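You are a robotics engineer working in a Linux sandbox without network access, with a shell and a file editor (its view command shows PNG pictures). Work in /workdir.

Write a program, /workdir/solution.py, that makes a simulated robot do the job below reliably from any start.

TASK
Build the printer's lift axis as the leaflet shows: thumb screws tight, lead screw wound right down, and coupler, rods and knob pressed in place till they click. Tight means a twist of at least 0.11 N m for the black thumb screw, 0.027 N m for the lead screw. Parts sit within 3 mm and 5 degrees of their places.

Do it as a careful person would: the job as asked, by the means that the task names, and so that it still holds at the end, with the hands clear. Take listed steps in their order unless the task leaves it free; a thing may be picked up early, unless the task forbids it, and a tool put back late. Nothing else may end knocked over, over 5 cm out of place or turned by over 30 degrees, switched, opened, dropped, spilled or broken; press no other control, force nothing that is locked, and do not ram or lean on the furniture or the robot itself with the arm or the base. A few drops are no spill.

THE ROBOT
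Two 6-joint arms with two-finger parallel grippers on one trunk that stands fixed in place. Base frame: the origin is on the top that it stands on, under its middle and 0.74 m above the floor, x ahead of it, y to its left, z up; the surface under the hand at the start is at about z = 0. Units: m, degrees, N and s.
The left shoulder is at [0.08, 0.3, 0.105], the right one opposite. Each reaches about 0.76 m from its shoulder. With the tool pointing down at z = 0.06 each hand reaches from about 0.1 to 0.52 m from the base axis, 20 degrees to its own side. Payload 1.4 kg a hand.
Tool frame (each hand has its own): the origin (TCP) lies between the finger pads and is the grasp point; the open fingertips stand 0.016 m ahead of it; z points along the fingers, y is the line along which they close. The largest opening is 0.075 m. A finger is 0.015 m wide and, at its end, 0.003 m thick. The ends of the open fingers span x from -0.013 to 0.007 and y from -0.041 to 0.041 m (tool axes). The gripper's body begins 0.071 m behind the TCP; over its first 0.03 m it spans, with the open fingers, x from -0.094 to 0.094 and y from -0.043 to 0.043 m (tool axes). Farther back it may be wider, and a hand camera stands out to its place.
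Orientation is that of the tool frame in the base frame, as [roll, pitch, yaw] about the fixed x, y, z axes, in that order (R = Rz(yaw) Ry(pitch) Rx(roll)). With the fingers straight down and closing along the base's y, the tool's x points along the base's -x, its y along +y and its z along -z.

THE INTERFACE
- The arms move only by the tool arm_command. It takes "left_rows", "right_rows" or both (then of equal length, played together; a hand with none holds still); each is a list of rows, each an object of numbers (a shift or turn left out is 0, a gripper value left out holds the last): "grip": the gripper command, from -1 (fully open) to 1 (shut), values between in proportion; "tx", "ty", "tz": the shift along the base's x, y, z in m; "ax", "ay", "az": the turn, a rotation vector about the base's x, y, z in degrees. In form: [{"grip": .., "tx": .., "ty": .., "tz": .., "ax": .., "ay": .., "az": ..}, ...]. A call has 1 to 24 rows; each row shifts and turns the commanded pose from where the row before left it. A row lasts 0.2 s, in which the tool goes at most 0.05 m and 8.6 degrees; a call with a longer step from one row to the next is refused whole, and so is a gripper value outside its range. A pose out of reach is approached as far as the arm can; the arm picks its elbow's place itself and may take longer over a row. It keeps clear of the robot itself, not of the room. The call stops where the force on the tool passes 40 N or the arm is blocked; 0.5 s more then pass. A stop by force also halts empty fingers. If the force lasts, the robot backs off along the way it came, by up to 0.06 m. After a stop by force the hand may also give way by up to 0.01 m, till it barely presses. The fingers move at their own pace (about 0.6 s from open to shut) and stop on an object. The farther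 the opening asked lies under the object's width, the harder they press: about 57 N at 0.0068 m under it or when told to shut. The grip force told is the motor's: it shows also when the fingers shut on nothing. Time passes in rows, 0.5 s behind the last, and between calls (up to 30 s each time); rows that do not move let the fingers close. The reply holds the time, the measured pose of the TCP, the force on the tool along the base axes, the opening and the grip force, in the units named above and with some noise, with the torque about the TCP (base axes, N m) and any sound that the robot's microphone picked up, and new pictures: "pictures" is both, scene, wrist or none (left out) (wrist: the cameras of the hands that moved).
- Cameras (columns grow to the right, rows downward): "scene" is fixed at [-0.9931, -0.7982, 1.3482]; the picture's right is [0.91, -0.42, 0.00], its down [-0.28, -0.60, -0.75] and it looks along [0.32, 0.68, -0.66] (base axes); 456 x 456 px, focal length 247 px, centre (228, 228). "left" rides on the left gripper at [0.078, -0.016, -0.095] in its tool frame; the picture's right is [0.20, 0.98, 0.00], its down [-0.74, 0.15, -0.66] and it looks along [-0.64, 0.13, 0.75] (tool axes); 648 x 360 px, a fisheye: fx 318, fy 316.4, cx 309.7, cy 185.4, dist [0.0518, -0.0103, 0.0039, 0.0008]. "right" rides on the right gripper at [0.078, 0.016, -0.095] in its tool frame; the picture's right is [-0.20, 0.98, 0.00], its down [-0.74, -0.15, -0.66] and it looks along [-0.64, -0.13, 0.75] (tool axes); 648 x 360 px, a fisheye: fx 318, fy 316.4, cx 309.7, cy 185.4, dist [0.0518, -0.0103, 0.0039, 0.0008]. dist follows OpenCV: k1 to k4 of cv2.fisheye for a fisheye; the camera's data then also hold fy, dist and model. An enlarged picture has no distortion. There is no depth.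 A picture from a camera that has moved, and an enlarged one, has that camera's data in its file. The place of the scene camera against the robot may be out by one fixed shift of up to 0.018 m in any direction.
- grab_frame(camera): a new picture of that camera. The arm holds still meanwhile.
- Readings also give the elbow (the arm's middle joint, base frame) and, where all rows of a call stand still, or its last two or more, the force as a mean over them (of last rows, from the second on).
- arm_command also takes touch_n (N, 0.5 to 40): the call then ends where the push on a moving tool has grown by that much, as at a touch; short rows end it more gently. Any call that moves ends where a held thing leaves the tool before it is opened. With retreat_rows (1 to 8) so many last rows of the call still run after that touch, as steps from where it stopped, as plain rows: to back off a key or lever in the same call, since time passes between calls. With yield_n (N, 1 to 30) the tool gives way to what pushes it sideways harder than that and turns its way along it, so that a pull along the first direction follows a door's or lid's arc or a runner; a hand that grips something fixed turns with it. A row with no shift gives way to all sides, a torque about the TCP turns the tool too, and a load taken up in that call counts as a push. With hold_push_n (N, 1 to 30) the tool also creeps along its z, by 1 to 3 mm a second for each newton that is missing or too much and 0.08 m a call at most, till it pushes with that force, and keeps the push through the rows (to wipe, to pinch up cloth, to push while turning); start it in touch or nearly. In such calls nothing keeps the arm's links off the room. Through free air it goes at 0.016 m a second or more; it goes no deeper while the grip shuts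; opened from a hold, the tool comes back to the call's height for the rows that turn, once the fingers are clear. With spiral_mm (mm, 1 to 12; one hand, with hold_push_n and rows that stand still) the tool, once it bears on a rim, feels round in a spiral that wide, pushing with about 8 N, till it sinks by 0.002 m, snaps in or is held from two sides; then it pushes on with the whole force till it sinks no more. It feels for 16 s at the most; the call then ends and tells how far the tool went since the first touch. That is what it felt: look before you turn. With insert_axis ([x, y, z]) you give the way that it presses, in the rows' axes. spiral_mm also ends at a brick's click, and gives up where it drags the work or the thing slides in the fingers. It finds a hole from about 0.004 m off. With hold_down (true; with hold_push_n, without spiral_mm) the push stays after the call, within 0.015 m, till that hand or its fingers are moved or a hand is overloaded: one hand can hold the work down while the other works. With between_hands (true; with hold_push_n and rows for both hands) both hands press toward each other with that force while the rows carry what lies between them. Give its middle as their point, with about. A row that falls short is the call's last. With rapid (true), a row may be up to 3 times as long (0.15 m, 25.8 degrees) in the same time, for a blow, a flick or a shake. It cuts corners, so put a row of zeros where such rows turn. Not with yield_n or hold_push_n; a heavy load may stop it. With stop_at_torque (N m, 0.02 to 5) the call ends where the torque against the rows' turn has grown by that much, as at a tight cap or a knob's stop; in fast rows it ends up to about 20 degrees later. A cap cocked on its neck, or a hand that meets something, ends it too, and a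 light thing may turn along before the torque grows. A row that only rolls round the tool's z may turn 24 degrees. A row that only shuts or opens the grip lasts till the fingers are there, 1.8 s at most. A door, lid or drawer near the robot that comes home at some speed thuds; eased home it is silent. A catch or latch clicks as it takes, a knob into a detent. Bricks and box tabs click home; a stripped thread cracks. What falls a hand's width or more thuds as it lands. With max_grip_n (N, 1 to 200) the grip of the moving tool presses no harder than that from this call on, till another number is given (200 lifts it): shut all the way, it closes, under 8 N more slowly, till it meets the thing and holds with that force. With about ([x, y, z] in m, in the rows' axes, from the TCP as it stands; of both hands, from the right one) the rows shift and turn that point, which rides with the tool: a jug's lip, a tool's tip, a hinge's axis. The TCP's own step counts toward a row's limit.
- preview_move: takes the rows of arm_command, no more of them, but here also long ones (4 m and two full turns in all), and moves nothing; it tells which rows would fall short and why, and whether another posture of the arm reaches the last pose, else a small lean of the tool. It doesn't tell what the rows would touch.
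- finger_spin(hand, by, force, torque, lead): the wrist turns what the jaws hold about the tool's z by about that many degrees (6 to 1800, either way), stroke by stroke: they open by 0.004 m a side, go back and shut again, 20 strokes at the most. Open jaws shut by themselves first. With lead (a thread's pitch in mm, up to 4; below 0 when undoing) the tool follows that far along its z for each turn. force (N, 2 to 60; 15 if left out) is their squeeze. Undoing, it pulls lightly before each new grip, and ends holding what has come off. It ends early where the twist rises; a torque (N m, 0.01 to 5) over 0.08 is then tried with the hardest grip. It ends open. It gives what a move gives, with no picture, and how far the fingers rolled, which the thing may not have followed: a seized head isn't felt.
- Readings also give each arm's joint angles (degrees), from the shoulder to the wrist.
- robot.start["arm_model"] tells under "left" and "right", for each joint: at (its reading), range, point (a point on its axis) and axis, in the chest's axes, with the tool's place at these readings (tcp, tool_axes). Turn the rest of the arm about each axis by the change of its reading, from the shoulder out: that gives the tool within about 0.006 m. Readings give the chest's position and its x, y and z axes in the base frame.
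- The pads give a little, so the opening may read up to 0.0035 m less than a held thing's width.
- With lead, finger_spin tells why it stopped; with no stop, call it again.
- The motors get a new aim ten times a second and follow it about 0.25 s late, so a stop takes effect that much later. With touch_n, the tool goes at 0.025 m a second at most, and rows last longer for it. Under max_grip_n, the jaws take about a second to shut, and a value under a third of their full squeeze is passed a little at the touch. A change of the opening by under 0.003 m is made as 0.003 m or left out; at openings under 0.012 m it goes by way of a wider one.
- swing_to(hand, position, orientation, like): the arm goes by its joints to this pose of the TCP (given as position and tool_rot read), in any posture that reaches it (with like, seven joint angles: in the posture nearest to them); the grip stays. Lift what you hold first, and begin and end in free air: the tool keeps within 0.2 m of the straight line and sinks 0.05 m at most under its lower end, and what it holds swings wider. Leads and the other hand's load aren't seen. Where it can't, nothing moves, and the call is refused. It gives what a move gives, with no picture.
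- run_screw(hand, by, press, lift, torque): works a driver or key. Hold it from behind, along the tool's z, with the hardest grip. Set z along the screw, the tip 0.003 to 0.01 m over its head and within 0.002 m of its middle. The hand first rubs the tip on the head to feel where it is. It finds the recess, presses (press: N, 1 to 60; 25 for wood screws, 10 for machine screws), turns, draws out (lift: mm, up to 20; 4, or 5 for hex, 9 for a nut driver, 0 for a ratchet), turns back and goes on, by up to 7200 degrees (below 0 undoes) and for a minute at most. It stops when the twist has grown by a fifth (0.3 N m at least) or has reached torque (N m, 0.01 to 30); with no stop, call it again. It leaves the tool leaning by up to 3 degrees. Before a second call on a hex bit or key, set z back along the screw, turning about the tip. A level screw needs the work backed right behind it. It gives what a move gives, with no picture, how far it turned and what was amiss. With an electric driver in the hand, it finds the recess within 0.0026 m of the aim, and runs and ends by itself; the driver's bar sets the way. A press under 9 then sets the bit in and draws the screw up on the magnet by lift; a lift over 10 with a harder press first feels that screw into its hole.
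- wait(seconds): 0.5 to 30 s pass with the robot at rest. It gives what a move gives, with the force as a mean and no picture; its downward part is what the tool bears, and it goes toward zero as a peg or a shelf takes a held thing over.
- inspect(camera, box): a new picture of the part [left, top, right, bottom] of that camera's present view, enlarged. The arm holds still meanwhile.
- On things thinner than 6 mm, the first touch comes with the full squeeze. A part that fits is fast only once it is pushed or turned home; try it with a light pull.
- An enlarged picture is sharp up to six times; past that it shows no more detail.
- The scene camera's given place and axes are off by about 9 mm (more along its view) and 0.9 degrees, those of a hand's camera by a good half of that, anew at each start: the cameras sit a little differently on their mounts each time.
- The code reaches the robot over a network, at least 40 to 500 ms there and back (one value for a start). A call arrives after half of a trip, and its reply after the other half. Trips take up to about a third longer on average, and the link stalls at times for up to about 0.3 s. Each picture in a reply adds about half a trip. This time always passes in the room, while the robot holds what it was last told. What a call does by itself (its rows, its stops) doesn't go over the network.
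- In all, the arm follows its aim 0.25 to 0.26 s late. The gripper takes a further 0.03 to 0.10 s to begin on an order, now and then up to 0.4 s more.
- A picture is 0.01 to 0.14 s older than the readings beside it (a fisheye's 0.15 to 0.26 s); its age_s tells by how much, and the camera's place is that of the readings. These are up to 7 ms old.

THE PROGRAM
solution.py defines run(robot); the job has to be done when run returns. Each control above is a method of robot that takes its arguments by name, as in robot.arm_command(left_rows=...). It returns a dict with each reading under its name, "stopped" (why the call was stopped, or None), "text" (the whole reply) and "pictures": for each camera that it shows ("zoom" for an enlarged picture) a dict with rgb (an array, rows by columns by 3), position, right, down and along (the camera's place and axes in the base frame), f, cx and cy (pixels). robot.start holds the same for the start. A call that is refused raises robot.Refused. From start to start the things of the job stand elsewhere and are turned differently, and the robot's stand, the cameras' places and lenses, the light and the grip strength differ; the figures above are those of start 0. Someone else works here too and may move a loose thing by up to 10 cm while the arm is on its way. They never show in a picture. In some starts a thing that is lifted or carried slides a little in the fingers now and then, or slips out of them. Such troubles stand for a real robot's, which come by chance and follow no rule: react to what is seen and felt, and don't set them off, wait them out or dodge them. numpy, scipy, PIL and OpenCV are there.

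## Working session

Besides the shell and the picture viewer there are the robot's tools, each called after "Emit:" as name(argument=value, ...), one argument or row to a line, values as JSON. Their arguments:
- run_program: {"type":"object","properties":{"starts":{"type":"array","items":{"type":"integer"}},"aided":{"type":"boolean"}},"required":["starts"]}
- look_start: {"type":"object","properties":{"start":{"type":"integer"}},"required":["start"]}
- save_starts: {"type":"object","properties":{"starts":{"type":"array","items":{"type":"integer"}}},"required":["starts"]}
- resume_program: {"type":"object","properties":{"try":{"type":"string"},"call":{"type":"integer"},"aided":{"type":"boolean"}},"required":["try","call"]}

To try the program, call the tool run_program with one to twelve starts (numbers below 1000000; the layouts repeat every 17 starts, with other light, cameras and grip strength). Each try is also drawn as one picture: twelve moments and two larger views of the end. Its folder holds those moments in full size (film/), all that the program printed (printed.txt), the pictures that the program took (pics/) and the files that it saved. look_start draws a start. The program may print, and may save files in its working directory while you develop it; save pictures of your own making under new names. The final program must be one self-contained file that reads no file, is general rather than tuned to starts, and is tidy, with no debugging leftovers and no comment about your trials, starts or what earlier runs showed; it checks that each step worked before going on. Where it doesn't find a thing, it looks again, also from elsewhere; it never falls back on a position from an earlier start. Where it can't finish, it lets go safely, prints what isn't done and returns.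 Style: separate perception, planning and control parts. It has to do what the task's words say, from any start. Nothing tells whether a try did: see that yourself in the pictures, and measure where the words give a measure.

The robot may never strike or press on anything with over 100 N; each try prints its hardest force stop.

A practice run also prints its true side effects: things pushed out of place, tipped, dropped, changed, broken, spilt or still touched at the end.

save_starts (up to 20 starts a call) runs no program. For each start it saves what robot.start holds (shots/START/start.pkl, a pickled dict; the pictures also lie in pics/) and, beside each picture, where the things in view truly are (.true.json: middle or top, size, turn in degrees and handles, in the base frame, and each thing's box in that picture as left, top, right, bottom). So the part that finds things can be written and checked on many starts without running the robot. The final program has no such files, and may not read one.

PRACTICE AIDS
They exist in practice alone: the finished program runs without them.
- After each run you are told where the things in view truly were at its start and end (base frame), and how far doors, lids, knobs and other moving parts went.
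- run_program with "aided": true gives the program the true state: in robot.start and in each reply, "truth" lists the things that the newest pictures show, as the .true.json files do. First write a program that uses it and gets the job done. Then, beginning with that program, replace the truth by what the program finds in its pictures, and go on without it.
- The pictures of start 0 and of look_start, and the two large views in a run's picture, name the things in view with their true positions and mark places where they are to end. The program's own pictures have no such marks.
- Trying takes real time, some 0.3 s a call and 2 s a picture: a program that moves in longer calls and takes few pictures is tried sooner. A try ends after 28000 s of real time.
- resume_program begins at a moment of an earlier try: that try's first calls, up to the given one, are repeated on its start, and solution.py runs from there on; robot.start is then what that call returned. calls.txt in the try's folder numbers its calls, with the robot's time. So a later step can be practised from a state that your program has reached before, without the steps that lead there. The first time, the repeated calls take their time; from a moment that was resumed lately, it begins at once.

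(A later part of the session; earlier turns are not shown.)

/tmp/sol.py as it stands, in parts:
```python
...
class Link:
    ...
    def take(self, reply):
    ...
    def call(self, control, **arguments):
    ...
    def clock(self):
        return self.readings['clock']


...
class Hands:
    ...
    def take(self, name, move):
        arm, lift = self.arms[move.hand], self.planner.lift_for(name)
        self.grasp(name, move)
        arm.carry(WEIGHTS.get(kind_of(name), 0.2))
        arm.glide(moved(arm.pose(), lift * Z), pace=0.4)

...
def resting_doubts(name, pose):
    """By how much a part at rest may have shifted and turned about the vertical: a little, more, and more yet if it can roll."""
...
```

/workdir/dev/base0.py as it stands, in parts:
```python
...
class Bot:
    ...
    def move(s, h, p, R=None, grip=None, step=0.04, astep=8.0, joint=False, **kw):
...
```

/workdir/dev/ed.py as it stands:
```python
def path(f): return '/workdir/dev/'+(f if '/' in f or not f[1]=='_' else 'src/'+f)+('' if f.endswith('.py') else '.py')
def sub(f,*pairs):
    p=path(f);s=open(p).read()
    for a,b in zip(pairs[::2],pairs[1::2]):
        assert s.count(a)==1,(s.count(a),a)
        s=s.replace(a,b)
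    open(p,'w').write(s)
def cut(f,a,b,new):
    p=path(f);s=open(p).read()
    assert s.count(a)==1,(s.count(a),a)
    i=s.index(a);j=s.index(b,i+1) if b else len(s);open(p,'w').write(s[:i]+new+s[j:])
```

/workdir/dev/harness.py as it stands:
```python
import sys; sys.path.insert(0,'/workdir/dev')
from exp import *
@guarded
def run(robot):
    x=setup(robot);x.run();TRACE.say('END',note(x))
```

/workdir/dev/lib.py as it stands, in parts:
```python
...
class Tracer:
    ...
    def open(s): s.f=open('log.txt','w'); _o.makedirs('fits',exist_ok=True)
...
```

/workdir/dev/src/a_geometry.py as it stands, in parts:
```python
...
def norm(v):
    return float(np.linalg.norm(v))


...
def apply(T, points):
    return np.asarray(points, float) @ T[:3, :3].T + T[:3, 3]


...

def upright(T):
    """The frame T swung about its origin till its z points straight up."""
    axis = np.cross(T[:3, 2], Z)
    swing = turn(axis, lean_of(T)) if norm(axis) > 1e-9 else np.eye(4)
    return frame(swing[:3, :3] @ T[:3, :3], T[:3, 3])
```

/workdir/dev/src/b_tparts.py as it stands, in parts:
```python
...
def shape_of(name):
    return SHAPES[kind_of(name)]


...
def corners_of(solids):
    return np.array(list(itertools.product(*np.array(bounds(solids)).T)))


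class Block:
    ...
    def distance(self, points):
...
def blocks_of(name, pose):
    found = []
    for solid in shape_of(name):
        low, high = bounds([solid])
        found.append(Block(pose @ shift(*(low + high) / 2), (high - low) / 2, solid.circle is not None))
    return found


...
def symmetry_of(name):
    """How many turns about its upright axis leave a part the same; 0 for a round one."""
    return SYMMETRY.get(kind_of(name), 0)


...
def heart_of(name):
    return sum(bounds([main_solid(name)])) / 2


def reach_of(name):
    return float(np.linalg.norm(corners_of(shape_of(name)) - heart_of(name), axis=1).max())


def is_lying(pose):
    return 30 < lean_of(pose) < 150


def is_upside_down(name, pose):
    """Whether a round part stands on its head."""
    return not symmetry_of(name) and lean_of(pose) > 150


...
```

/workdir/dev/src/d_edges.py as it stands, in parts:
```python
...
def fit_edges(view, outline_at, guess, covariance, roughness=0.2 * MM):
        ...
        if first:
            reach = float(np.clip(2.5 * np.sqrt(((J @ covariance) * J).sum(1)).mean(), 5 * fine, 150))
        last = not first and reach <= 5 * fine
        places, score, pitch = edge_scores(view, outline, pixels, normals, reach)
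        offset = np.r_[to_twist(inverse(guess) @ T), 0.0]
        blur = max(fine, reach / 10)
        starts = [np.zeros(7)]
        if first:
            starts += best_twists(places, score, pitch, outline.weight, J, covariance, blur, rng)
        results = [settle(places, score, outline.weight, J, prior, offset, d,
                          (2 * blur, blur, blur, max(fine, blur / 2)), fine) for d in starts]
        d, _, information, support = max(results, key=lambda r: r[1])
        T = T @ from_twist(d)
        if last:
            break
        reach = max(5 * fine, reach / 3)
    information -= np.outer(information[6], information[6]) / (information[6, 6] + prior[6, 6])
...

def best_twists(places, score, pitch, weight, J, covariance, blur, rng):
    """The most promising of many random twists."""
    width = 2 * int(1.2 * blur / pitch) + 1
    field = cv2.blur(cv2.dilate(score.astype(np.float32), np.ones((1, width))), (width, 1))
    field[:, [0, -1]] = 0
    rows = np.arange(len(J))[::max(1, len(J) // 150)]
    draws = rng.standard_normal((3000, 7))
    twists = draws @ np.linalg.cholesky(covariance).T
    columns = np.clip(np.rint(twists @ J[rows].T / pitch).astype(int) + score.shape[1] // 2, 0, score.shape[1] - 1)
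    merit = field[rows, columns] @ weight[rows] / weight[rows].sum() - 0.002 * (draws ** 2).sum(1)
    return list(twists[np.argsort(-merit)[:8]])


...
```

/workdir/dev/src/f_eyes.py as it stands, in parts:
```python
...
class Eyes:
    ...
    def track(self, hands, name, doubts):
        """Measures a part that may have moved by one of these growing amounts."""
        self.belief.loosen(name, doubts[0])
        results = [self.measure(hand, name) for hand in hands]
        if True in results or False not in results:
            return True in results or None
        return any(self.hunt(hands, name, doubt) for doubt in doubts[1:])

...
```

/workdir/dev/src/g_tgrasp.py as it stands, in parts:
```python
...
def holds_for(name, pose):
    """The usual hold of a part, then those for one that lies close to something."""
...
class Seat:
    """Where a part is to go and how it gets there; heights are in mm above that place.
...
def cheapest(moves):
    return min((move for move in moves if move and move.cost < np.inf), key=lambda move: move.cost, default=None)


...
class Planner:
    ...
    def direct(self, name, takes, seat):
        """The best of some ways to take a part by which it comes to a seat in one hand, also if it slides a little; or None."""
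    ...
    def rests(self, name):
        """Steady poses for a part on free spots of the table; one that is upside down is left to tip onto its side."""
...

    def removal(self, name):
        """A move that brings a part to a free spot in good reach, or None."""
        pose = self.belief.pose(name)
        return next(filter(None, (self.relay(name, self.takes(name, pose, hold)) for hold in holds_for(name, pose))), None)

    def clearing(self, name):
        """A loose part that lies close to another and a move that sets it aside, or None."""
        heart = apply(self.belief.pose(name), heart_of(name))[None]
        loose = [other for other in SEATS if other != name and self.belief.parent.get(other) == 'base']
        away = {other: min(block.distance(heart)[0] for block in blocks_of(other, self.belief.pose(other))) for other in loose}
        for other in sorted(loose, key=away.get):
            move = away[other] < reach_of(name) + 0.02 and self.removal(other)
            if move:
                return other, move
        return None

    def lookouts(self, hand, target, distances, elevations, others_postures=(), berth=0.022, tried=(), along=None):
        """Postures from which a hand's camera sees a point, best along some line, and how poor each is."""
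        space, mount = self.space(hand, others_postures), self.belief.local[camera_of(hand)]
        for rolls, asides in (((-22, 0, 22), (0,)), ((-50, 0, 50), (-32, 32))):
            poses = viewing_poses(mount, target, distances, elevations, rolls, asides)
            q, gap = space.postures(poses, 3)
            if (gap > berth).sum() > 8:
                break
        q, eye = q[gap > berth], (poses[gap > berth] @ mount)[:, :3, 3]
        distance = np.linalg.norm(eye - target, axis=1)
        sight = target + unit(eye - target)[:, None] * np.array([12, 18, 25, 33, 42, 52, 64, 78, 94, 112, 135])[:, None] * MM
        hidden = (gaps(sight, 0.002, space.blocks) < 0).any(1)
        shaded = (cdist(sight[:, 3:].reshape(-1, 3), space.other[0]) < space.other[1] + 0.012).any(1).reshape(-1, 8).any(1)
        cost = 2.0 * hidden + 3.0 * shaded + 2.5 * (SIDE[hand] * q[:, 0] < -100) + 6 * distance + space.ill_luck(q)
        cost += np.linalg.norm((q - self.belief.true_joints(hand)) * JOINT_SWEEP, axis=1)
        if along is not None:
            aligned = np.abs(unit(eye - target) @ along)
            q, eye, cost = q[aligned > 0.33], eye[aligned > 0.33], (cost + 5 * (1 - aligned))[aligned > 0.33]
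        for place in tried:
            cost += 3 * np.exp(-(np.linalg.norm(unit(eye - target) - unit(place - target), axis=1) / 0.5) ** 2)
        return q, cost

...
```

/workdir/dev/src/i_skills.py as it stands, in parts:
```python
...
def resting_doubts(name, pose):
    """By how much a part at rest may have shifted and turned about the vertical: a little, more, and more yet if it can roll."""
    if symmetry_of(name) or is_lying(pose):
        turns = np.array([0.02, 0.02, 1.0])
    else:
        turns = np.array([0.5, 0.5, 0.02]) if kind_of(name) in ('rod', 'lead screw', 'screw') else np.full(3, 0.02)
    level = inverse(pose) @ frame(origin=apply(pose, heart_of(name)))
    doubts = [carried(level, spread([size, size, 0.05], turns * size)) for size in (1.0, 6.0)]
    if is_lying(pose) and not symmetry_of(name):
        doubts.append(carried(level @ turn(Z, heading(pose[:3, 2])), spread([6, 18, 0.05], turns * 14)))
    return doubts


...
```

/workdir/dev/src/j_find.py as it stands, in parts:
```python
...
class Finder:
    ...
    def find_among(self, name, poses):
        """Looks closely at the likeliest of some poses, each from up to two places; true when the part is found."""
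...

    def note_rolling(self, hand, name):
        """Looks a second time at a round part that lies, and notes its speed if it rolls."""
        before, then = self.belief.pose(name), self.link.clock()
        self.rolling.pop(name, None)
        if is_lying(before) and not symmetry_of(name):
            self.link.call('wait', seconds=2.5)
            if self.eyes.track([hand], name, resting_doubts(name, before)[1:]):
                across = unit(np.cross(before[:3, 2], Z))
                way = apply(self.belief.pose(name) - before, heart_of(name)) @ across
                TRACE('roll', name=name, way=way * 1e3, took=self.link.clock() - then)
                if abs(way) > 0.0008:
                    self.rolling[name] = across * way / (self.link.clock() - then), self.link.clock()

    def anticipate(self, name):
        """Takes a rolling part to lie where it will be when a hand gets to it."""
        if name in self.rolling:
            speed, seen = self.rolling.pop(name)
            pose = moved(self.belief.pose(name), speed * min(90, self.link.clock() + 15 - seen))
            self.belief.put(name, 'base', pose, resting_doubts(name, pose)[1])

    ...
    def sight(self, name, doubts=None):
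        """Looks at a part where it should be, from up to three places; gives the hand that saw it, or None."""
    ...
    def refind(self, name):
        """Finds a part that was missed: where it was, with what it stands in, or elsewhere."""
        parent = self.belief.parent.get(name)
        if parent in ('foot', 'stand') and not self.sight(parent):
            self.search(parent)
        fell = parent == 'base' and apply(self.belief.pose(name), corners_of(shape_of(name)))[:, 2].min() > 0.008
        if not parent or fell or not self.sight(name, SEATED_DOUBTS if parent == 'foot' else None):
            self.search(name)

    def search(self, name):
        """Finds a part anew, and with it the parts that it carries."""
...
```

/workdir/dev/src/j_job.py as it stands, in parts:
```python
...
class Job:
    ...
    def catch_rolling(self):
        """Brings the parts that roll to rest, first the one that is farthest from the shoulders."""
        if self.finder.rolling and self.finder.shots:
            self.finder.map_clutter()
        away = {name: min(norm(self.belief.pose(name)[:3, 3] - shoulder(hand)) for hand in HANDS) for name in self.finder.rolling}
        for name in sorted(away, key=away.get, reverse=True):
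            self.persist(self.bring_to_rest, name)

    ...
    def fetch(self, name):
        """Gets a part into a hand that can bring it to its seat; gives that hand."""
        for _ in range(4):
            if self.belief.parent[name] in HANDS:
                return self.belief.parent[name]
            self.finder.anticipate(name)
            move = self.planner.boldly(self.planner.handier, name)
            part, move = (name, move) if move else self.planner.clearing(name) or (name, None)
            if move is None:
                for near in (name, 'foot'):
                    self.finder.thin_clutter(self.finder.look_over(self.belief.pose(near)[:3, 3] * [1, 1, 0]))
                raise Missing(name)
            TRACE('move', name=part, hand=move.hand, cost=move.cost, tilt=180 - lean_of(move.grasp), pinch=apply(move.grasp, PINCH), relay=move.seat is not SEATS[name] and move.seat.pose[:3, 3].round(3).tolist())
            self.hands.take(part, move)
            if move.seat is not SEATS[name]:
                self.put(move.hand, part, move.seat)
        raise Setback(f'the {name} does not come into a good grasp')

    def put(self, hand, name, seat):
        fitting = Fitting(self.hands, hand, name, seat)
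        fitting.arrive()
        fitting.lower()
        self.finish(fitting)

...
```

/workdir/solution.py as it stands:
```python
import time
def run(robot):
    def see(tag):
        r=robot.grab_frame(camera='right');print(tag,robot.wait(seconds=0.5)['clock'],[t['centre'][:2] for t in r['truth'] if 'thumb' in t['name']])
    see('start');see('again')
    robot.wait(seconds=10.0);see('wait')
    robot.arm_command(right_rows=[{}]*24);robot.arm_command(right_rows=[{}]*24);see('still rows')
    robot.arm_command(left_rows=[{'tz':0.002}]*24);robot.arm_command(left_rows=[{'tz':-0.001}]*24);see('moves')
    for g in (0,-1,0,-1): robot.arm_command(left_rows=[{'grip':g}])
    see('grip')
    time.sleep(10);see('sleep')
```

```bash
cd /workdir/dev; cat > e1.py <<'E'
from ed import *
cut('a_geometry','def upright(T):',None,'')
s=open(path('a_geometry')).read().rstrip('\n')+'\n';open(path('a_geometry'),'w').write(s)
sub('d_edges','best_twists(places, score, pitch, outline','best_twists(score, pitch, outline','def best_twists(places, score','def best_twists(score')
sub('b_tparts','def is_upside_down(name, pose):','''def can_roll(name, pose):
    return is_lying(pose) and not symmetry_of(name)


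def is_upside_down(name, pose):''')
sub('i_skills','    if is_lying(pose) and not symmetry_of(name):\n        doubts','    if can_roll(name, pose):\n        doubts')
cut('j_find','    def note_rolling(','    def anticipate(','''    def note_rolling(self, hand, name):
        """Looks twice at a part that can roll, and notes its speed if it does."""
        self.rolling.pop(name, None)
        places, times = [], []
        for pause in (0.5, 2.5) if can_roll(name, self.belief.pose(name)) else ():
            self.link.call('wait', seconds=pause)
            if self.eyes.track([hand], name, resting_doubts(name, self.belief.pose(name))[1:]):
                places.append(apply(self.belief.pose(name), heart_of(name)) * [1, 1, 0])
                times.append(self.link.clock())
        TRACE('roll', name=name, way=np.diff(places, axis=0) * 1e3 if places else None, took=np.diff(times))
        if len(places) == 2 and norm(places[1] - places[0]) > 0.001:
            self.rolling[name] = (places[1] - places[0]) / (times[1] - times[0]), times[1]

''')
sub('j_find','''        fell = parent == 'base' and apply(self.belief.pose(name), corners_of(shape_of(name)))[:, 2].min() > 0.008
        if not parent or fell or not self.sight(name, SEATED_DOUBTS if parent == 'foot' else None):
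            self.search(name)
''','''        if parent != 'base':
            found = parent and self.sight(name, SEATED_DOUBTS if parent == 'foot' else None)
        elif apply(self.belief.pose(name), corners_of(shape_of(name)))[:, 2].min() > 0.008:
            found = False
        else:
            found = self.chase(name) if can_roll(name, self.belief.pose(name)) else self.sight(name)
        if not found:
            self.search(name)

    def chase(self, name):
        """Looks for a part that may have rolled, where it was and round about; true when it is found."""
        pose = self.belief.pose(name)
        try:
            return self.find_among(name, [pose])
        finally:
            if name not in self.belief.local:
                self.belief.put(name, 'base', pose, resting_doubts(name, pose)[-1])
''')
cut('g_tgrasp','    def removal(','    def clearing(','''    def removal(self, name):
        """A move that brings a part to the first free spot that serves well, or None."""
        pose, moves = self.belief.pose(name), []
        for hold in holds_for(name, pose):
            takes = self.takes(name, pose, hold)
            for via in self.rests(name) if takes else ():
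                moves.append(self.direct(name, takes, Seat(via, parent='base')))
                if moves[-1] and moves[-1].cost < min(costs.min() for *_, costs in takes) + 3.5:
                    break
            if any(moves):
                break
        return cheapest(moves)

    def neighbours(self, name, pose):
        """The loose parts that lie close to a part at some pose, the nearest first."""
        heart = apply(pose, heart_of(name))[None]
        loose = [other for other in SEATS if other != name and self.belief.parent.get(other) == 'base']
        away = {other: min(block.distance(heart)[0] for block in blocks_of(other, self.belief.pose(other))) for other in loose}
        return [other for other in sorted(loose, key=away.get) if away[other] < reach_of(name) + 0.02]

''')
cut('g_tgrasp','    def clearing(','    def lookouts(','''    def clearing(self, name):
        """A loose part that lies close to another and a move that sets it aside, or None."""
        moves = ((other, self.removal(other)) for other in self.neighbours(name, self.belief.pose(name)))
        return next(((other, move) for other, move in moves if move), None)

''')
sub('j_job','''            self.hands.take(part, move)
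            if move.seat is not SEATS[name]:
                self.put(move.hand, part, move.seat)
''','''            neighbours = self.planner.neighbours(part, self.belief.pose(part))
            self.hands.take(part, move)
            if move.seat is not SEATS[name]:
                self.put(move.hand, part, move.seat)
                self.mind(other for other in neighbours if other != name)
''','''    def put(self, hand, name, seat):''','''    def mind(self, names):
        """Sees to those of some parts that may have been set rolling."""
        for name in names:
            if can_roll(name, self.belief.pose(name)):
                self.finder.refind(name)
        self.catch_rolling()

    def put(self, hand, name, seat):''')
E
python3 e1.py; sed -n '/^def best_twists/,/^def settle/p' src/d_edges.py; tail -5 src/a_geometry.py; grep -n "upright(" *.py src/*.py | head -3
```

```text
def best_twists(score, pitch, weight, J, covariance, blur, rng):
    """The most promising of many random twists."""
    width = 2 * int(1.2 * blur / pitch) + 1
    field = cv2.blur(cv2.dilate(score.astype(np.float32), np.ones((1, width))), (width, 1))
    field[:, [0, -1]] = 0
    rows = np.arange(len(J))[::max(1, len(J) // 150)]
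    draws = rng.standard_normal((3000, 7))
    twists = draws @ np.linalg.cholesky(covariance).T
    columns = np.clip(np.rint(twists @ J[rows].T / pitch).astype(int) + score.shape[1] // 2, 0, score.shape[1] - 1)
    merit = field[rows, columns] @ weight[rows] / weight[rows].sum() - 0.002 * (draws ** 2).sum(1)
    return list(twists[np.argsort(-merit)[:8]])


def settle(places, score, weight, J, prior, offset, d, widths, fine):


def between(A, B, share):
    """The frame that lies so far along the straight way from A to B."""
    return A @ from_twist(to_twist(inverse(A) @ B) * share)
e1.py:2:cut('a_geometry','def upright(T):',None,'')
```

```bash
cd /workdir/dev; python3 build.py; cd ..; python3 -c "import ast;ast.parse(open('solution.py').read())"; head -30 solution.py
```

```text
lines 3523 unused []
longest line 146 over 130: 26
"""Builds the printer's lift axis with two arms, guided by the wrist cameras.

Parts of the program: geometry, models of the parts and the robot, perception,
planning, control, and the steps of the leaflet. Lengths are in m, angles in degrees.
"""
import copy
import functools
import itertools

import cv2
import numpy as np
from scipy.ndimage import distance_transform_edt, map_coordinates
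from scipy.sparse.csgraph import dijkstra
from scipy.spatial import ConvexHull
from scipy.spatial.distance import cdist
from scipy.spatial.transform import Rotation

# ======================================================================================
# Geometry
# ======================================================================================

MM = 0.001
X, Y, Z = np.eye(3)


def unit(v):
    v = np.asarray(v, float)
    return v / np.maximum(np.linalg.norm(v, axis=-1, keepdims=True), 1e-12)
```

Emit:
run_program(
  starts=[100,110],
  aided=false,
)

```text
start 100: the program ran to its end; ended at 2659 s after 1507 calls; force stops 0; side effects: none; picture: runs/059_start100/film.png
truly, at the start (base frame, m): axis foot middle [0.187, -0.082, 0.023], turned -114.0 degrees; lift motor middle [0.314, -0.128, 0.03], turned -39.0 degrees; motor strap middle [0.267, 0.126, 0.004], turned -77.0 degrees; brass bushing middle [0.397, -0.039, 0.012], turned -85.0 degrees; stop sleeve middle [0.388, 0.001, 0.03], turned -69.0 degrees; brass bushing middle [0.369, 0.148, 0.012], turned -170.0 degrees; lift carriage middle [0.158, -0.254, 0.01], turned -89.0 degrees; top block middle [0.292, 0.062, 0.009], turned 1.0 degrees; black thumb screw middle [0.333, -0.243, 0.009], turned 134.0 degrees; guide rod middle [0.412, -0.136, 0.09], turned 90.0 degrees; black thumb screw middle [0.383, -0.342, 0.009], turned 155.0 degrees; guide rod middle [0.412, -0.178, 0.09], turned 90.0 degrees; shaft coupler middle [0.244, 0.206, 0.01], turned -128.0 degrees; lead screw middle [0.412, -0.22, 0.073], turned 90.0 degrees; jog knob middle [0.395, 0.239, 0.009], turned -93.0 degrees; filament drive wheel middle [0.38, 0.372, 0.009], turned 90.0 degrees
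truly, at the end (base frame, m): axis foot middle [0.192, -0.074, 0.023], turned -117.0 degrees; stop sleeve middle [0.172, -0.112, 0.058], turned 176.0 degrees; lift carriage middle [0.192, -0.074, 0.098], turned -117.0 degrees; top block middle [0.192, -0.074, 0.175], turned 63.0 degrees; lead screw middle [0.192, -0.074, 0.138], turned 168.0 degrees; jog knob middle [0.192, -0.074, 0.202], turned -153.0 degrees; ring gear middle [0.264, 0.476, 0.015], turned -82.0 degrees; output bearing middle [0.317, 0.372, 0.004], turned 90.0 degrees; gearbox cover middle [0.374, 0.459, 0.007], turned -100.0 degrees; filament drive wheel middle [0.38, 0.372, 0.009], turned 90.0 degrees; planet carrier middle [0.247, 0.715, 0.014], turned -70.0 degrees; leaflet middle [0.591, 0.6, 0.133], turned -90.0 degrees
The lift axis is built.

start 110: the program ran to its end; ended at 2030 s after 1225 calls; force stops 0; side effects: none; picture: runs/059_start110/film.png
truly, at the start (base frame, m): axis foot middle [0.288, -0.011, 0.023], turned -166.0 degrees; motor strap middle [0.271, 0.264, 0.004], turned -93.0 degrees; stop sleeve middle [0.419, 0.02, 0.03], turned 160.0 degrees; brass bushing middle [0.402, 0.074, 0.012], turned -123.0 degrees; brass bushing middle [0.233, 0.368, 0.012], turned -93.0 degrees; lift carriage middle [0.144, -0.123, 0.01], turned 7.0 degrees; top block middle [0.258, -0.209, 0.009], turned -66.0 degrees; black thumb screw middle [0.484, -0.254, 0.009], turned -49.0 degrees; guide rod middle [0.412, -0.036, 0.09], turned 90.0 degrees; black thumb screw middle [0.492, -0.278, 0.009], turned -42.0 degrees; guide rod middle [0.412, -0.078, 0.09], turned 90.0 degrees; shaft coupler middle [0.456, 0.28, 0.01], turned -139.0 degrees; lead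 screw middle [0.412, -0.12, 0.073], turned 90.0 degrees; jog knob middle [0.314, 0.139, 0.009], turned 86.0 degrees; filament drive wheel middle [0.38, 0.472, 0.009], turned 90.0 degrees; output bearing middle [0.317, 0.472, 0.004], turned 90.0 degrees
truly, at the end (base frame, m): axis foot middle [0.287, -0.012, 0.023], turned -166.0 degrees; lift motor middle [0.287, -0.012, 0.038], turned 104.0 degrees; motor strap middle [0.287, -0.012, 0.05], turned -167.0 degrees; stop sleeve middle [0.247, -0.022, 0.058], turned 113.0 degrees; lift carriage middle [0.288, -0.012, 0.098], turned -166.0 degrees; top block middle [0.287, -0.012, 0.175], turned 14.0 degrees; guide rod middle [0.328, -0.002, 0.093], turned 59.0 degrees; shaft coupler middle [0.287, -0.012, 0.069], turned -141.0 degrees; lead screw middle [0.288, -0.012, 0.138], turned 90.0 degrees; jog knob middle [0.288, -0.012, 0.202], turned 85.0 degrees; output carrier middle [0.247, 0.485, 0.018], turned -105.0 degrees; output bearing middle [0.317, 0.472, 0.004], turned 90.0 degrees; ring gear middle [0.264, 0.576, 0.015], turned -82.0 degrees; filament drive wheel middle [0.38, 0.472, 0.009], turned 90.0 degrees; gearbox cover middle [0.374, 0.559, 0.007], turned -100.0 degrees; planet carrier middle [0.247, 0.815, 0.014], turned -70.0 degrees
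The lift axis is built.
```

```bash
cd /workdir; cp solution.py dev/built_059.py; cp dev/harness.py solution.py
```

```text
(no output)
```

View /workdir/runs/059_start100/film.png

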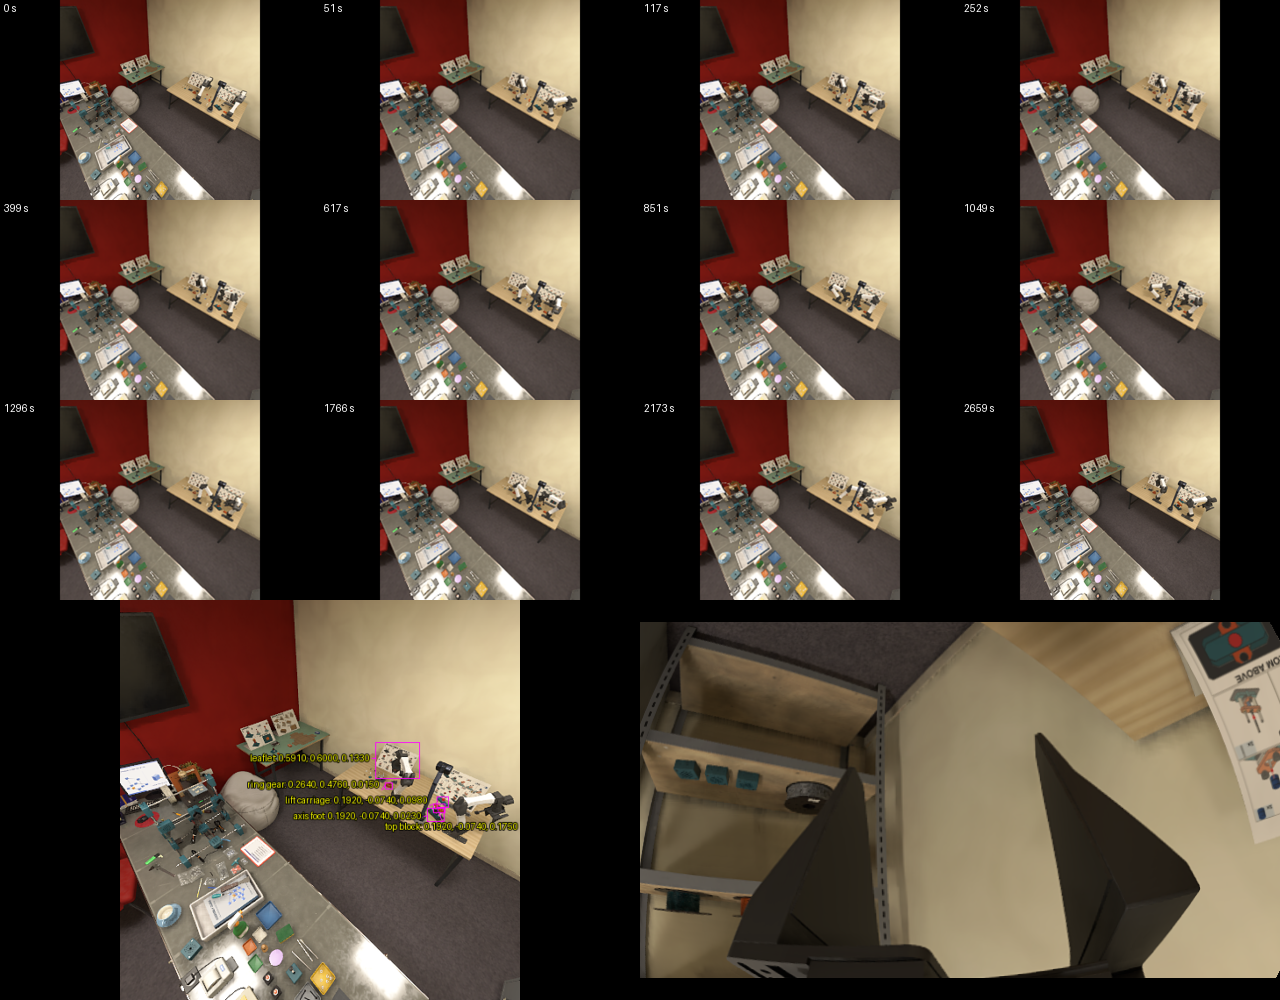

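Emit:
run_program(
  starts=[120,121,122,123,124,125,126,127],
  aided=true,
)

```text
start 120: the program ran to its end; ended at 3259 s after 1961 calls; force stops 0; side effects: la head is still touched; picture: runs/060_start120/film.png
truly, at the start (base frame, m): axis foot middle [0.179, 0.1, 0.023], turned -87.0 degrees; lift motor middle [0.118, -0.152, 0.03], turned -88.0 degrees; motor strap middle [0.274, 0.284, 0.004], turned -68.0 degrees; stop sleeve middle [0.285, -0.005, 0.03], turned 16.0 degrees; brass bushing middle [0.366, 0.159, 0.012], turned -54.0 degrees; stop sleeve middle [0.348, 0.11, 0.03], turned 104.0 degrees; brass bushing middle [0.271, 0.131, 0.012], turned -177.0 degrees; lift carriage middle [0.226, -0.231, 0.01], turned -39.0 degrees; top block middle [0.125, -0.04, 0.009], turned 153.0 degrees; black thumb screw middle [0.362, -0.162, 0.026], turned 90.0 degrees; guide rod middle [0.362, -0.036, 0.09], turned 90.0 degrees; black thumb screw middle [0.408, -0.217, 0.006], turned -22.0 degrees; guide rod middle [0.362, -0.078, 0.09], turned 90.0 degrees; shaft coupler middle [0.259, 0.2, 0.01], turned 31.0 degrees; lead screw middle [0.362, -0.12, 0.073], turned 90.0 degrees; jog knob middle [0.248, 0.379, 0.009], turned 66.0 degrees
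truly, at the end (base frame, m): axis foot middle [0.179, 0.1, 0.023], turned -90.0 degrees; lift motor middle [0.18, 0.101, 0.038], turned 90.0 degrees; stop sleeve middle [0.179, 0.143, 0.058], turned 44.0 degrees; brass bushing middle [0.179, 0.058, 0.101], turned -70.0 degrees; brass bushing middle [0.179, 0.142, 0.101], turned 177.0 degrees; lift carriage middle [0.179, 0.1, 0.098], turned 90.0 degrees; top block middle [0.227, 0.432, 0.226], turned 41.0 degrees; guide rod middle [0.179, 0.142, 0.093], turned -149.0 degrees; guide rod middle [0.18, 0.058, 0.093], turned -104.0 degrees; lead screw middle [0.179, 0.1, 0.138], turned 105.0 degrees; output carrier middle [0.197, 0.485, 0.018], turned -105.0 degrees; output bearing middle [0.267, 0.472, 0.004], turned 90.0 degrees; filament drive wheel middle [0.33, 0.472, 0.009], turned 90.0 degrees; ring gear middle [0.214, 0.576, 0.015], turned -82.0 degrees; gearbox cover middle [0.324, 0.559, 0.007], turned -100.0 degrees; leaflet middle [0.551, 0.199, 0.133], turned -87.0 degrees
Stopped, as the top block does not go in. Not done: fit the top block, fit the knob
The left hand is not clear, as there is no place to set the top block down.

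start 121: the program ran to its end; ended at 2186 s after 1258 calls; force stops 0; side effects: none; picture: runs/060_start121/film.png
truly, at the start (base frame, m): axis foot middle [0.227, -0.158, 0.023], turned -140.0 degrees; lift motor middle [0.373, -0.055, 0.03], turned 119.0 degrees; motor strap middle [0.31, 0.124, 0.004], turned -93.0 degrees; stop sleeve middle [0.394, 0.019, 0.03], turned 170.0 degrees; brass bushing middle [0.501, -0.245, 0.012], turned -14.0 degrees; lift carriage middle [0.301, -0.311, 0.01], turned -157.0 degrees; top block middle [0.527, -0.382, 0.009], turned -41.0 degrees; black thumb screw middle [0.412, -0.312, 0.026], turned 90.0 degrees; guide rod middle [0.412, -0.186, 0.09], turned 90.0 degrees; black thumb screw middle [0.418, -0.405, 0.009], turned -134.0 degrees; guide rod middle [0.412, -0.225, 0.09], turned 90.0 degrees; shaft coupler middle [0.353, 0.227, 0.01], turned 21.0 degrees; lead screw middle [0.412, -0.273, 0.073], turned 91.0 degrees; jog knob middle [0.405, 0.178, 0.009], turned 43.0 degrees; filament drive wheel middle [0.38, 0.322, 0.009], turned 90.0 degrees; output bearing middle [0.317, 0.322, 0.004], turned 90.0 degrees
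truly, at the end (base frame, m): axis foot middle [0.227, -0.157, 0.023], turned -141.0 degrees; motor strap middle [0.227, -0.157, 0.05], turned 39.0 degrees; stop sleeve middle [0.26, -0.13, 0.058], turned -129.0 degrees; brass bushing middle [0.259, -0.13, 0.101], turned -106.0 degrees; top block middle [0.227, -0.157, 0.175], turned 39.0 degrees; guide rod middle [0.26, -0.13, 0.093], turned 84.0 degrees; black thumb screw middle [0.247, -0.181, 0.053], turned 132.0 degrees; guide rod middle [0.195, -0.183, 0.093], turned 115.0 degrees; shaft coupler middle [0.227, -0.157, 0.069], turned 103.0 degrees; lead screw middle [0.227, -0.157, 0.138], turned 146.0 degrees; jog knob middle [0.227, -0.157, 0.202], turned 37.0 degrees; ring gear middle [0.264, 0.426, 0.015], turned -82.0 degrees; output carrier middle [0.247, 0.335, 0.018], turned -105.0 degrees; output bearing middle [0.317, 0.322, 0.004], turned 90.0 degrees; gearbox cover middle [0.374, 0.409, 0.007], turned -100.0 degrees; filament drive wheel middle [0.38, 0.322, 0.009], turned 90.0 degrees
The lift axis is built.

start 122: the program ran to its end; ended at 1807 s after 1115 calls; force stops 0; side effects: none; picture: runs/060_start122/film.png
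truly, at the start (base frame, m): axis foot middle [0.283, -0.061, 0.023], turned -80.0 degrees; lift motor middle [0.391, 0.055, 0.03], turned -92.0 degrees; motor strap middle [0.255, 0.181, 0.004], turned -116.0 degrees; stop sleeve middle [0.231, -0.181, 0.03], turned -173.0 degrees; brass bushing middle [0.386, -0.072, 0.012], turned 156.0 degrees; lift carriage middle [0.284, -0.264, 0.01], turned -143.0 degrees; top block middle [0.067, -0.129, 0.009], turned -137.0 degrees; black thumb screw middle [0.412, -0.262, 0.026], turned 90.0 degrees; guide rod middle [0.412, -0.136, 0.09], turned 90.0 degrees; black thumb screw middle [0.406, -0.354, 0.009], turned -76.0 degrees; guide rod middle [0.412, -0.178, 0.09], turned 90.0 degrees; shaft coupler middle [0.268, 0.073, 0.01], turned 39.0 degrees; lead screw middle [0.412, -0.22, 0.073], turned 90.0 degrees; jog knob middle [0.318, 0.083, 0.009], turned 126.0 degrees; filament drive wheel middle [0.38, 0.372, 0.009], turned 90.0 degrees; output bearing middle [0.317, 0.372, 0.004], turned 90.0 degrees
truly, at the end (base frame, m): axis foot middle [0.283, -0.061, 0.023], turned -79.0 degrees; motor strap middle [0.283, -0.061, 0.05], turned 100.0 degrees; stop sleeve middle [0.275, -0.019, 0.058], turned 102.0 degrees; brass bushing middle [0.29, -0.102, 0.101], turned 104.0 degrees; stop sleeve middle [0.291, -0.102, 0.058], turned -112.0 degrees; lift carriage middle [0.283, -0.061, 0.098], turned -79.0 degrees; top block middle [0.283, -0.061, 0.175], turned 101.0 degrees; guide rod middle [0.29, -0.102, 0.093], turned -80.0 degrees; lead screw middle [0.283, -0.061, 0.138], turned -3.0 degrees; jog knob middle [0.283, -0.061, 0.202], turned 137.0 degrees; ring gear middle [0.264, 0.476, 0.015], turned -82.0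 degrees; output bearing middle [0.317, 0.372, 0.004], turned 90.0 degrees; gearbox cover middle [0.374, 0.459, 0.007], turned -100.0 degrees; filament drive wheel middle [0.38, 0.372, 0.009], turned 90.0 degrees; planet carrier middle [0.247, 0.715, 0.014], turned -70.0 degrees; leaflet middle [0.591, 0.6, 0.133], turned -90.0 degrees
The lift axis is built.

start 123: the program ran to its end; ended at 2446 s after 1330 calls; force stops 0; side effects: none; picture: runs/060_start123/film.png
truly, at the start (base frame, m): axis foot middle [0.255, 0.019, 0.023], turned -4.0 degrees; lift motor middle [0.376, 0.099, 0.03], turned 2.0 degrees; motor strap middle [0.3, 0.17, 0.004], turned -71.0 degrees; stop sleeve middle [0.265, -0.079, 0.03], turned 115.0 degrees; brass bushing middle [0.27, -0.143, 0.012], turned 23.0 degrees; top block middle [0.259, -0.244, 0.009], turned -92.0 degrees; black thumb screw middle [0.325, -0.248, 0.006], turned 180.0 degrees; guide rod middle [0.362, -0.086, 0.09], turned 90.0 degrees; black thumb screw middle [0.444, -0.27, 0.009], turned -124.0 degrees; guide rod middle [0.362, -0.128, 0.09], turned 90.0 degrees; lead screw middle [0.362, -0.17, 0.073], turned 90.0 degrees; jog knob middle [0.346, 0.254, 0.009], turned 24.0 degrees; filament drive wheel middle [0.33, 0.422, 0.009], turned 90.0 degrees; output bearing middle [0.267, 0.422, 0.004], turned 90.0 degrees; gearbox cover middle [0.324, 0.509, 0.007], turned -100.0 degrees; output carrier middle [0.197, 0.435, 0.018], turned -105.0 degrees
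truly, at the end (base frame, m): axis foot middle [0.253, 0.02, 0.023], turned -4.0 degrees; lift motor middle [0.253, 0.02, 0.038], turned -4.0 degrees; motor strap middle [0.253, 0.02, 0.05], turned 176.0 degrees; stop sleeve middle [0.211, 0.023, 0.058], turned 39.0 degrees; brass bushing middle [0.211, 0.023, 0.101], turned 105.0 degrees; lift carriage middle [0.253, 0.02, 0.098], turned 176.0 degrees; top block middle [0.253, 0.021, 0.175], turned -4.0 degrees; guide rod middle [0.295, 0.018, 0.093], turned 128.0 degrees; lead screw middle [0.253, 0.02, 0.138], turned 131.0 degrees; jog knob middle [0.253, 0.02, 0.202], turned -11.0 degrees; output carrier middle [0.197, 0.435, 0.018], turned -105.0 degrees; ring gear middle [0.214, 0.526, 0.015], turned -82.0 degrees; filament drive wheel middle [0.33, 0.422, 0.009], turned 90.0 degrees; gearbox cover middle [0.324, 0.509, 0.007], turned -100.0 degrees; planet carrier middle [0.197, 0.765, 0.014], turned -70.0 degrees; leaflet middle [0.541, 0.65, 0.133], turned -90.0 degrees
The lift axis is built.

start 124: the program ran to its end; ended at 2039 s after 1177 calls; force stops 0; side effects: none; picture: runs/060_start124/film.png
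truly, at the start (base frame, m): axis foot middle [0.305, -0.155, 0.023], turned -96.0 degrees; stop sleeve middle [0.313, 0.144, 0.03], turned -166.0 degrees; brass bushing middle [0.358, 0.012, 0.012], turned 89.0 degrees; stop sleeve middle [0.184, -0.199, 0.03], turned -163.0 degrees; brass bushing middle [0.44, 0.045, 0.012], turned -135.0 degrees; lift carriage middle [0.221, -0.311, 0.01], turned -22.0 degrees; top block middle [0.343, -0.425, 0.009], turned 104.0 degrees; black thumb screw middle [0.461, -0.387, 0.009], turned -100.0 degrees; black thumb screw middle [0.413, -0.494, 0.009], turned 122.0 degrees; guide rod middle [0.412, -0.278, 0.09], turned 90.0 degrees; shaft coupler middle [0.448, -0.062, 0.01], turned -113.0 degrees; lead screw middle [0.412, -0.32, 0.073], turned 90.0 degrees; jog knob middle [0.288, 0.017, 0.009], turned -113.0 degrees; filament drive wheel middle [0.38, 0.272, 0.009], turned 90.0 degrees; gearbox cover middle [0.374, 0.359, 0.007], turned -100.0 degrees; output bearing middle [0.317, 0.272, 0.004], turned 90.0 degrees
truly, at the end (base frame, m): axis foot middle [0.306, -0.155, 0.023], turned -95.0 degrees; lift motor middle [0.306, -0.155, 0.038], turned -5.0 degrees; motor strap middle [0.306, -0.155, 0.05], turned -95.0 degrees; stop sleeve middle [0.302, -0.198, 0.058], turned 158.0 degrees; brass bushing middle [0.309, -0.113, 0.101], turned 75.0 degrees; stop sleeve middle [0.309, -0.113, 0.058], turned 58.0 degrees; brass bushing middle [0.302, -0.197, 0.101], turned -144.0 degrees; lift carriage middle [0.305, -0.155, 0.098], turned 85.0 degrees; top block middle [0.305, -0.155, 0.175], turned -95.0 degrees; black thumb screw middle [0.275, -0.153, 0.053], turned -49.0 degrees; guide rod middle [0.309, -0.114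, 0.093], turned 85.0 degrees; guide rod middle [0.302, -0.197, 0.093], turned 115.0 degrees; lead screw middle [0.305, -0.155, 0.138], turned 115.0 degrees; jog knob middle [0.305, -0.155, 0.202], turned -53.0 degrees; gearbox cover middle [0.374, 0.359, 0.007], turned -100.0 degrees; output bearing middle [0.317, 0.272, 0.004], turned 90.0 degrees
The lift axis is built.

start 125: the program ran to its end; ended at 1996 s after 1212 calls; force stops 0; side effects: none; picture: runs/060_start125/film.png
truly, at the start (base frame, m): axis foot middle [0.184, -0.09, 0.023], turned -54.0 degrees; lift motor middle [0.296, 0.273, 0.03], turned 99.0 degrees; motor strap middle [0.245, 0.173, 0.004], turned -118.0 degrees; brass bushing middle [0.336, 0.169, 0.012], turned 111.0 degrees; stop sleeve middle [0.406, 0.104, 0.03], turned -149.0 degrees; brass bushing middle [0.241, 0.078, 0.012], turned 96.0 degrees; lift carriage middle [0.279, -0.312, 0.01], turned -80.0 degrees; top block middle [0.333, -0.078, 0.009], turned 45.0 degrees; black thumb screw middle [0.517, -0.299, 0.009], turned 153.0 degrees; guide rod middle [0.412, -0.136, 0.09], turned 90.0 degrees; black thumb screw middle [0.424, -0.344, 0.009], turned 10.0 degrees; guide rod middle [0.412, -0.178, 0.09], turned 90.0 degrees; shaft coupler middle [0.303, 0.078, 0.01], turned -147.0 degrees; lead screw middle [0.412, -0.22, 0.073], turned 90.0 degrees; jog knob middle [0.413, 0.221, 0.009], turned 113.0 degrees; filament drive wheel middle [0.38, 0.372, 0.009], turned 90.0 degrees
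truly, at the end (base frame, m): axis foot middle [0.185, -0.091, 0.023], turned -55.0 degrees; lift motor middle [0.186, -0.09, 0.038], turned -54.0 degrees; motor strap middle [0.185, -0.091, 0.05], turned -54.0 degrees; stop sleeve middle [0.161, -0.056, 0.058], turned 41.0 degrees; brass bushing middle [0.21, -0.125, 0.101], turned 110.0 degrees; stop sleeve middle [0.21, -0.125, 0.058], turned -143.0 degrees; lift carriage middle [0.185, -0.09, 0.098], turned 126.0 degrees; top block middle [0.185, -0.09, 0.175], turned 125.0 degrees; lead screw middle [0.185, -0.09, 0.138], turned 111.0 degrees; jog knob middle [0.185, -0.09, 0.202], turned 59.0 degrees; ring gear middle [0.264, 0.476, 0.015], turned -82.0 degrees; output bearing middle [0.317, 0.372, 0.004], turned 90.0 degrees; gearbox cover middle [0.374, 0.459, 0.007], turned -100.0 degrees; filament drive wheel middle [0.38, 0.372, 0.009], turned 90.0 degrees; planet carrier middle [0.247, 0.715, 0.014], turned -70.0 degrees; leaflet middle [0.591, 0.6, 0.133], turned -90.0 degrees
The lift axis is built.

start 126: the program ran to its end; ended at 1967 s after 1197 calls; force stops 1, the hardest at 40 N; side effects: none; picture: runs/060_start126/film.png
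truly, at the start (base frame, m): axis foot middle [0.175, -0.089, 0.023], turned -66.0 degrees; lift motor middle [0.435, -0.056, 0.03], turned 20.0 degrees; motor strap middle [0.376, 0.054, 0.004], turned -66.0 degrees; stop sleeve middle [0.303, 0.121, 0.03], turned -1.0 degrees; brass bushing middle [0.263, 0.204, 0.012], turned -53.0 degrees; lift carriage middle [0.25, -0.268, 0.01], turned 167.0 degrees; top block middle [0.321, -0.128, 0.009], turned 97.0 degrees; black thumb screw middle [0.383, -0.291, 0.009], turned -85.0 degrees; guide rod middle [0.412, -0.186, 0.09], turned 90.0 degrees; black thumb screw middle [0.489, -0.371, 0.009], turned 136.0 degrees; guide rod middle [0.412, -0.225, 0.09], turned 90.0 degrees; lead screw middle [0.412, -0.273, 0.073], turned 91.0 degrees; jog knob middle [0.259, 0.068, 0.009], turned -60.0 degrees; filament drive wheel middle [0.38, 0.322, 0.009], turned 90.0 degrees; output bearing middle [0.317, 0.322, 0.004], turned 90.0 degrees; gearbox cover middle [0.374, 0.409, 0.007], turned -100.0 degrees
truly, at the end (base frame, m): axis foot middle [0.176, -0.091, 0.023], turned -69.0 degrees; brass bushing middle [0.16, -0.052, 0.101], turned -49.0 degrees; lift carriage middle [0.176, -0.091, 0.098], turned -68.0 degrees; top block middle [0.176, -0.091, 0.175], turned 111.0 degrees; shaft coupler middle [0.176, -0.091, 0.069], turned -71.0 degrees; lead screw middle [0.176, -0.091, 0.138], turned 175.0 degrees; jog knob middle [0.176, -0.091, 0.202], turned -83.0 degrees; ring gear middle [0.264, 0.426, 0.015], turned -82.0 degrees; output bearing middle [0.317, 0.322, 0.004], turned 90.0 degrees; gearbox cover middle [0.374, 0.409, 0.007], turned -100.0 degrees; filament drive wheel middle [0.38, 0.322, 0.009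], turned 90.0 degrees; planet carrier middle [0.247, 0.665, 0.014], turned -70.0 degrees; leaflet middle [0.591, 0.55, 0.133], turned -90.0 degrees
The lift axis is built.

start 127: the program ran to its end; ended at 1954 s after 1249 calls; force stops 0; side effects: none; picture: runs/060_start127/film.png
truly, at the start (base frame, m): axis foot middle [0.288, -0.011, 0.023], turned -166.0 degrees; motor strap middle [0.271, 0.264, 0.004], turned -93.0 degrees; stop sleeve middle [0.419, 0.02, 0.03], turned 160.0 degrees; brass bushing middle [0.402, 0.074, 0.012], turned -123.0 degrees; brass bushing middle [0.233, 0.368, 0.012], turned -93.0 degrees; lift carriage middle [0.144, -0.123, 0.01], turned 7.0 degrees; top block middle [0.258, -0.209, 0.009], turned -66.0 degrees; black thumb screw middle [0.484, -0.254, 0.009], turned -49.0 degrees; guide rod middle [0.412, -0.036, 0.09], turned 90.0 degrees; black thumb screw middle [0.492, -0.278, 0.009], turned -42.0 degrees; guide rod middle [0.412, -0.078, 0.09], turned 90.0 degrees; shaft coupler middle [0.456, 0.28, 0.01], turned -139.0 degrees; lead screw middle [0.412, -0.12, 0.073], turned 90.0 degrees; jog knob middle [0.314, 0.139, 0.009], turned 86.0 degrees; filament drive wheel middle [0.38, 0.472, 0.009], turned 90.0 degrees; output bearing middle [0.317, 0.472, 0.004], turned 90.0 degrees
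truly, at the end (base frame, m): axis foot middle [0.287, -0.013, 0.023], turned -164.0 degrees; motor strap middle [0.287, -0.013, 0.05], turned -164.0 degrees; brass bushing middle [0.328, -0.001, 0.101], turned -131.0 degrees; stop sleeve middle [0.246, -0.025, 0.058], turned -140.0 degrees; lift carriage middle [0.287, -0.013, 0.098], turned 16.0 degrees; top block middle [0.287, -0.013, 0.175], turned 16.0 degrees; shaft coupler middle [0.287, -0.013, 0.069], turned -150.0 degrees; lead screw middle [0.287, -0.013, 0.138], turned 92.0 degrees; jog knob middle [0.287, -0.013, 0.202], turned 87.0 degrees; output carrier middle [0.247, 0.485, 0.018], turned -105.0 degrees; output bearing middle [0.317, 0.472, 0.004], turned 90.0 degrees; ring gear middle [0.264, 0.576, 0.015], turned -82.0 degrees; filament drive wheel middle [0.38, 0.472, 0.009], turned 90.0 degrees; gearbox cover middle [0.374, 0.559, 0.007], turned -100.0 degrees; planet carrier middle [0.247, 0.815, 0.014], turned -70.0 degrees
The lift axis is built.
```

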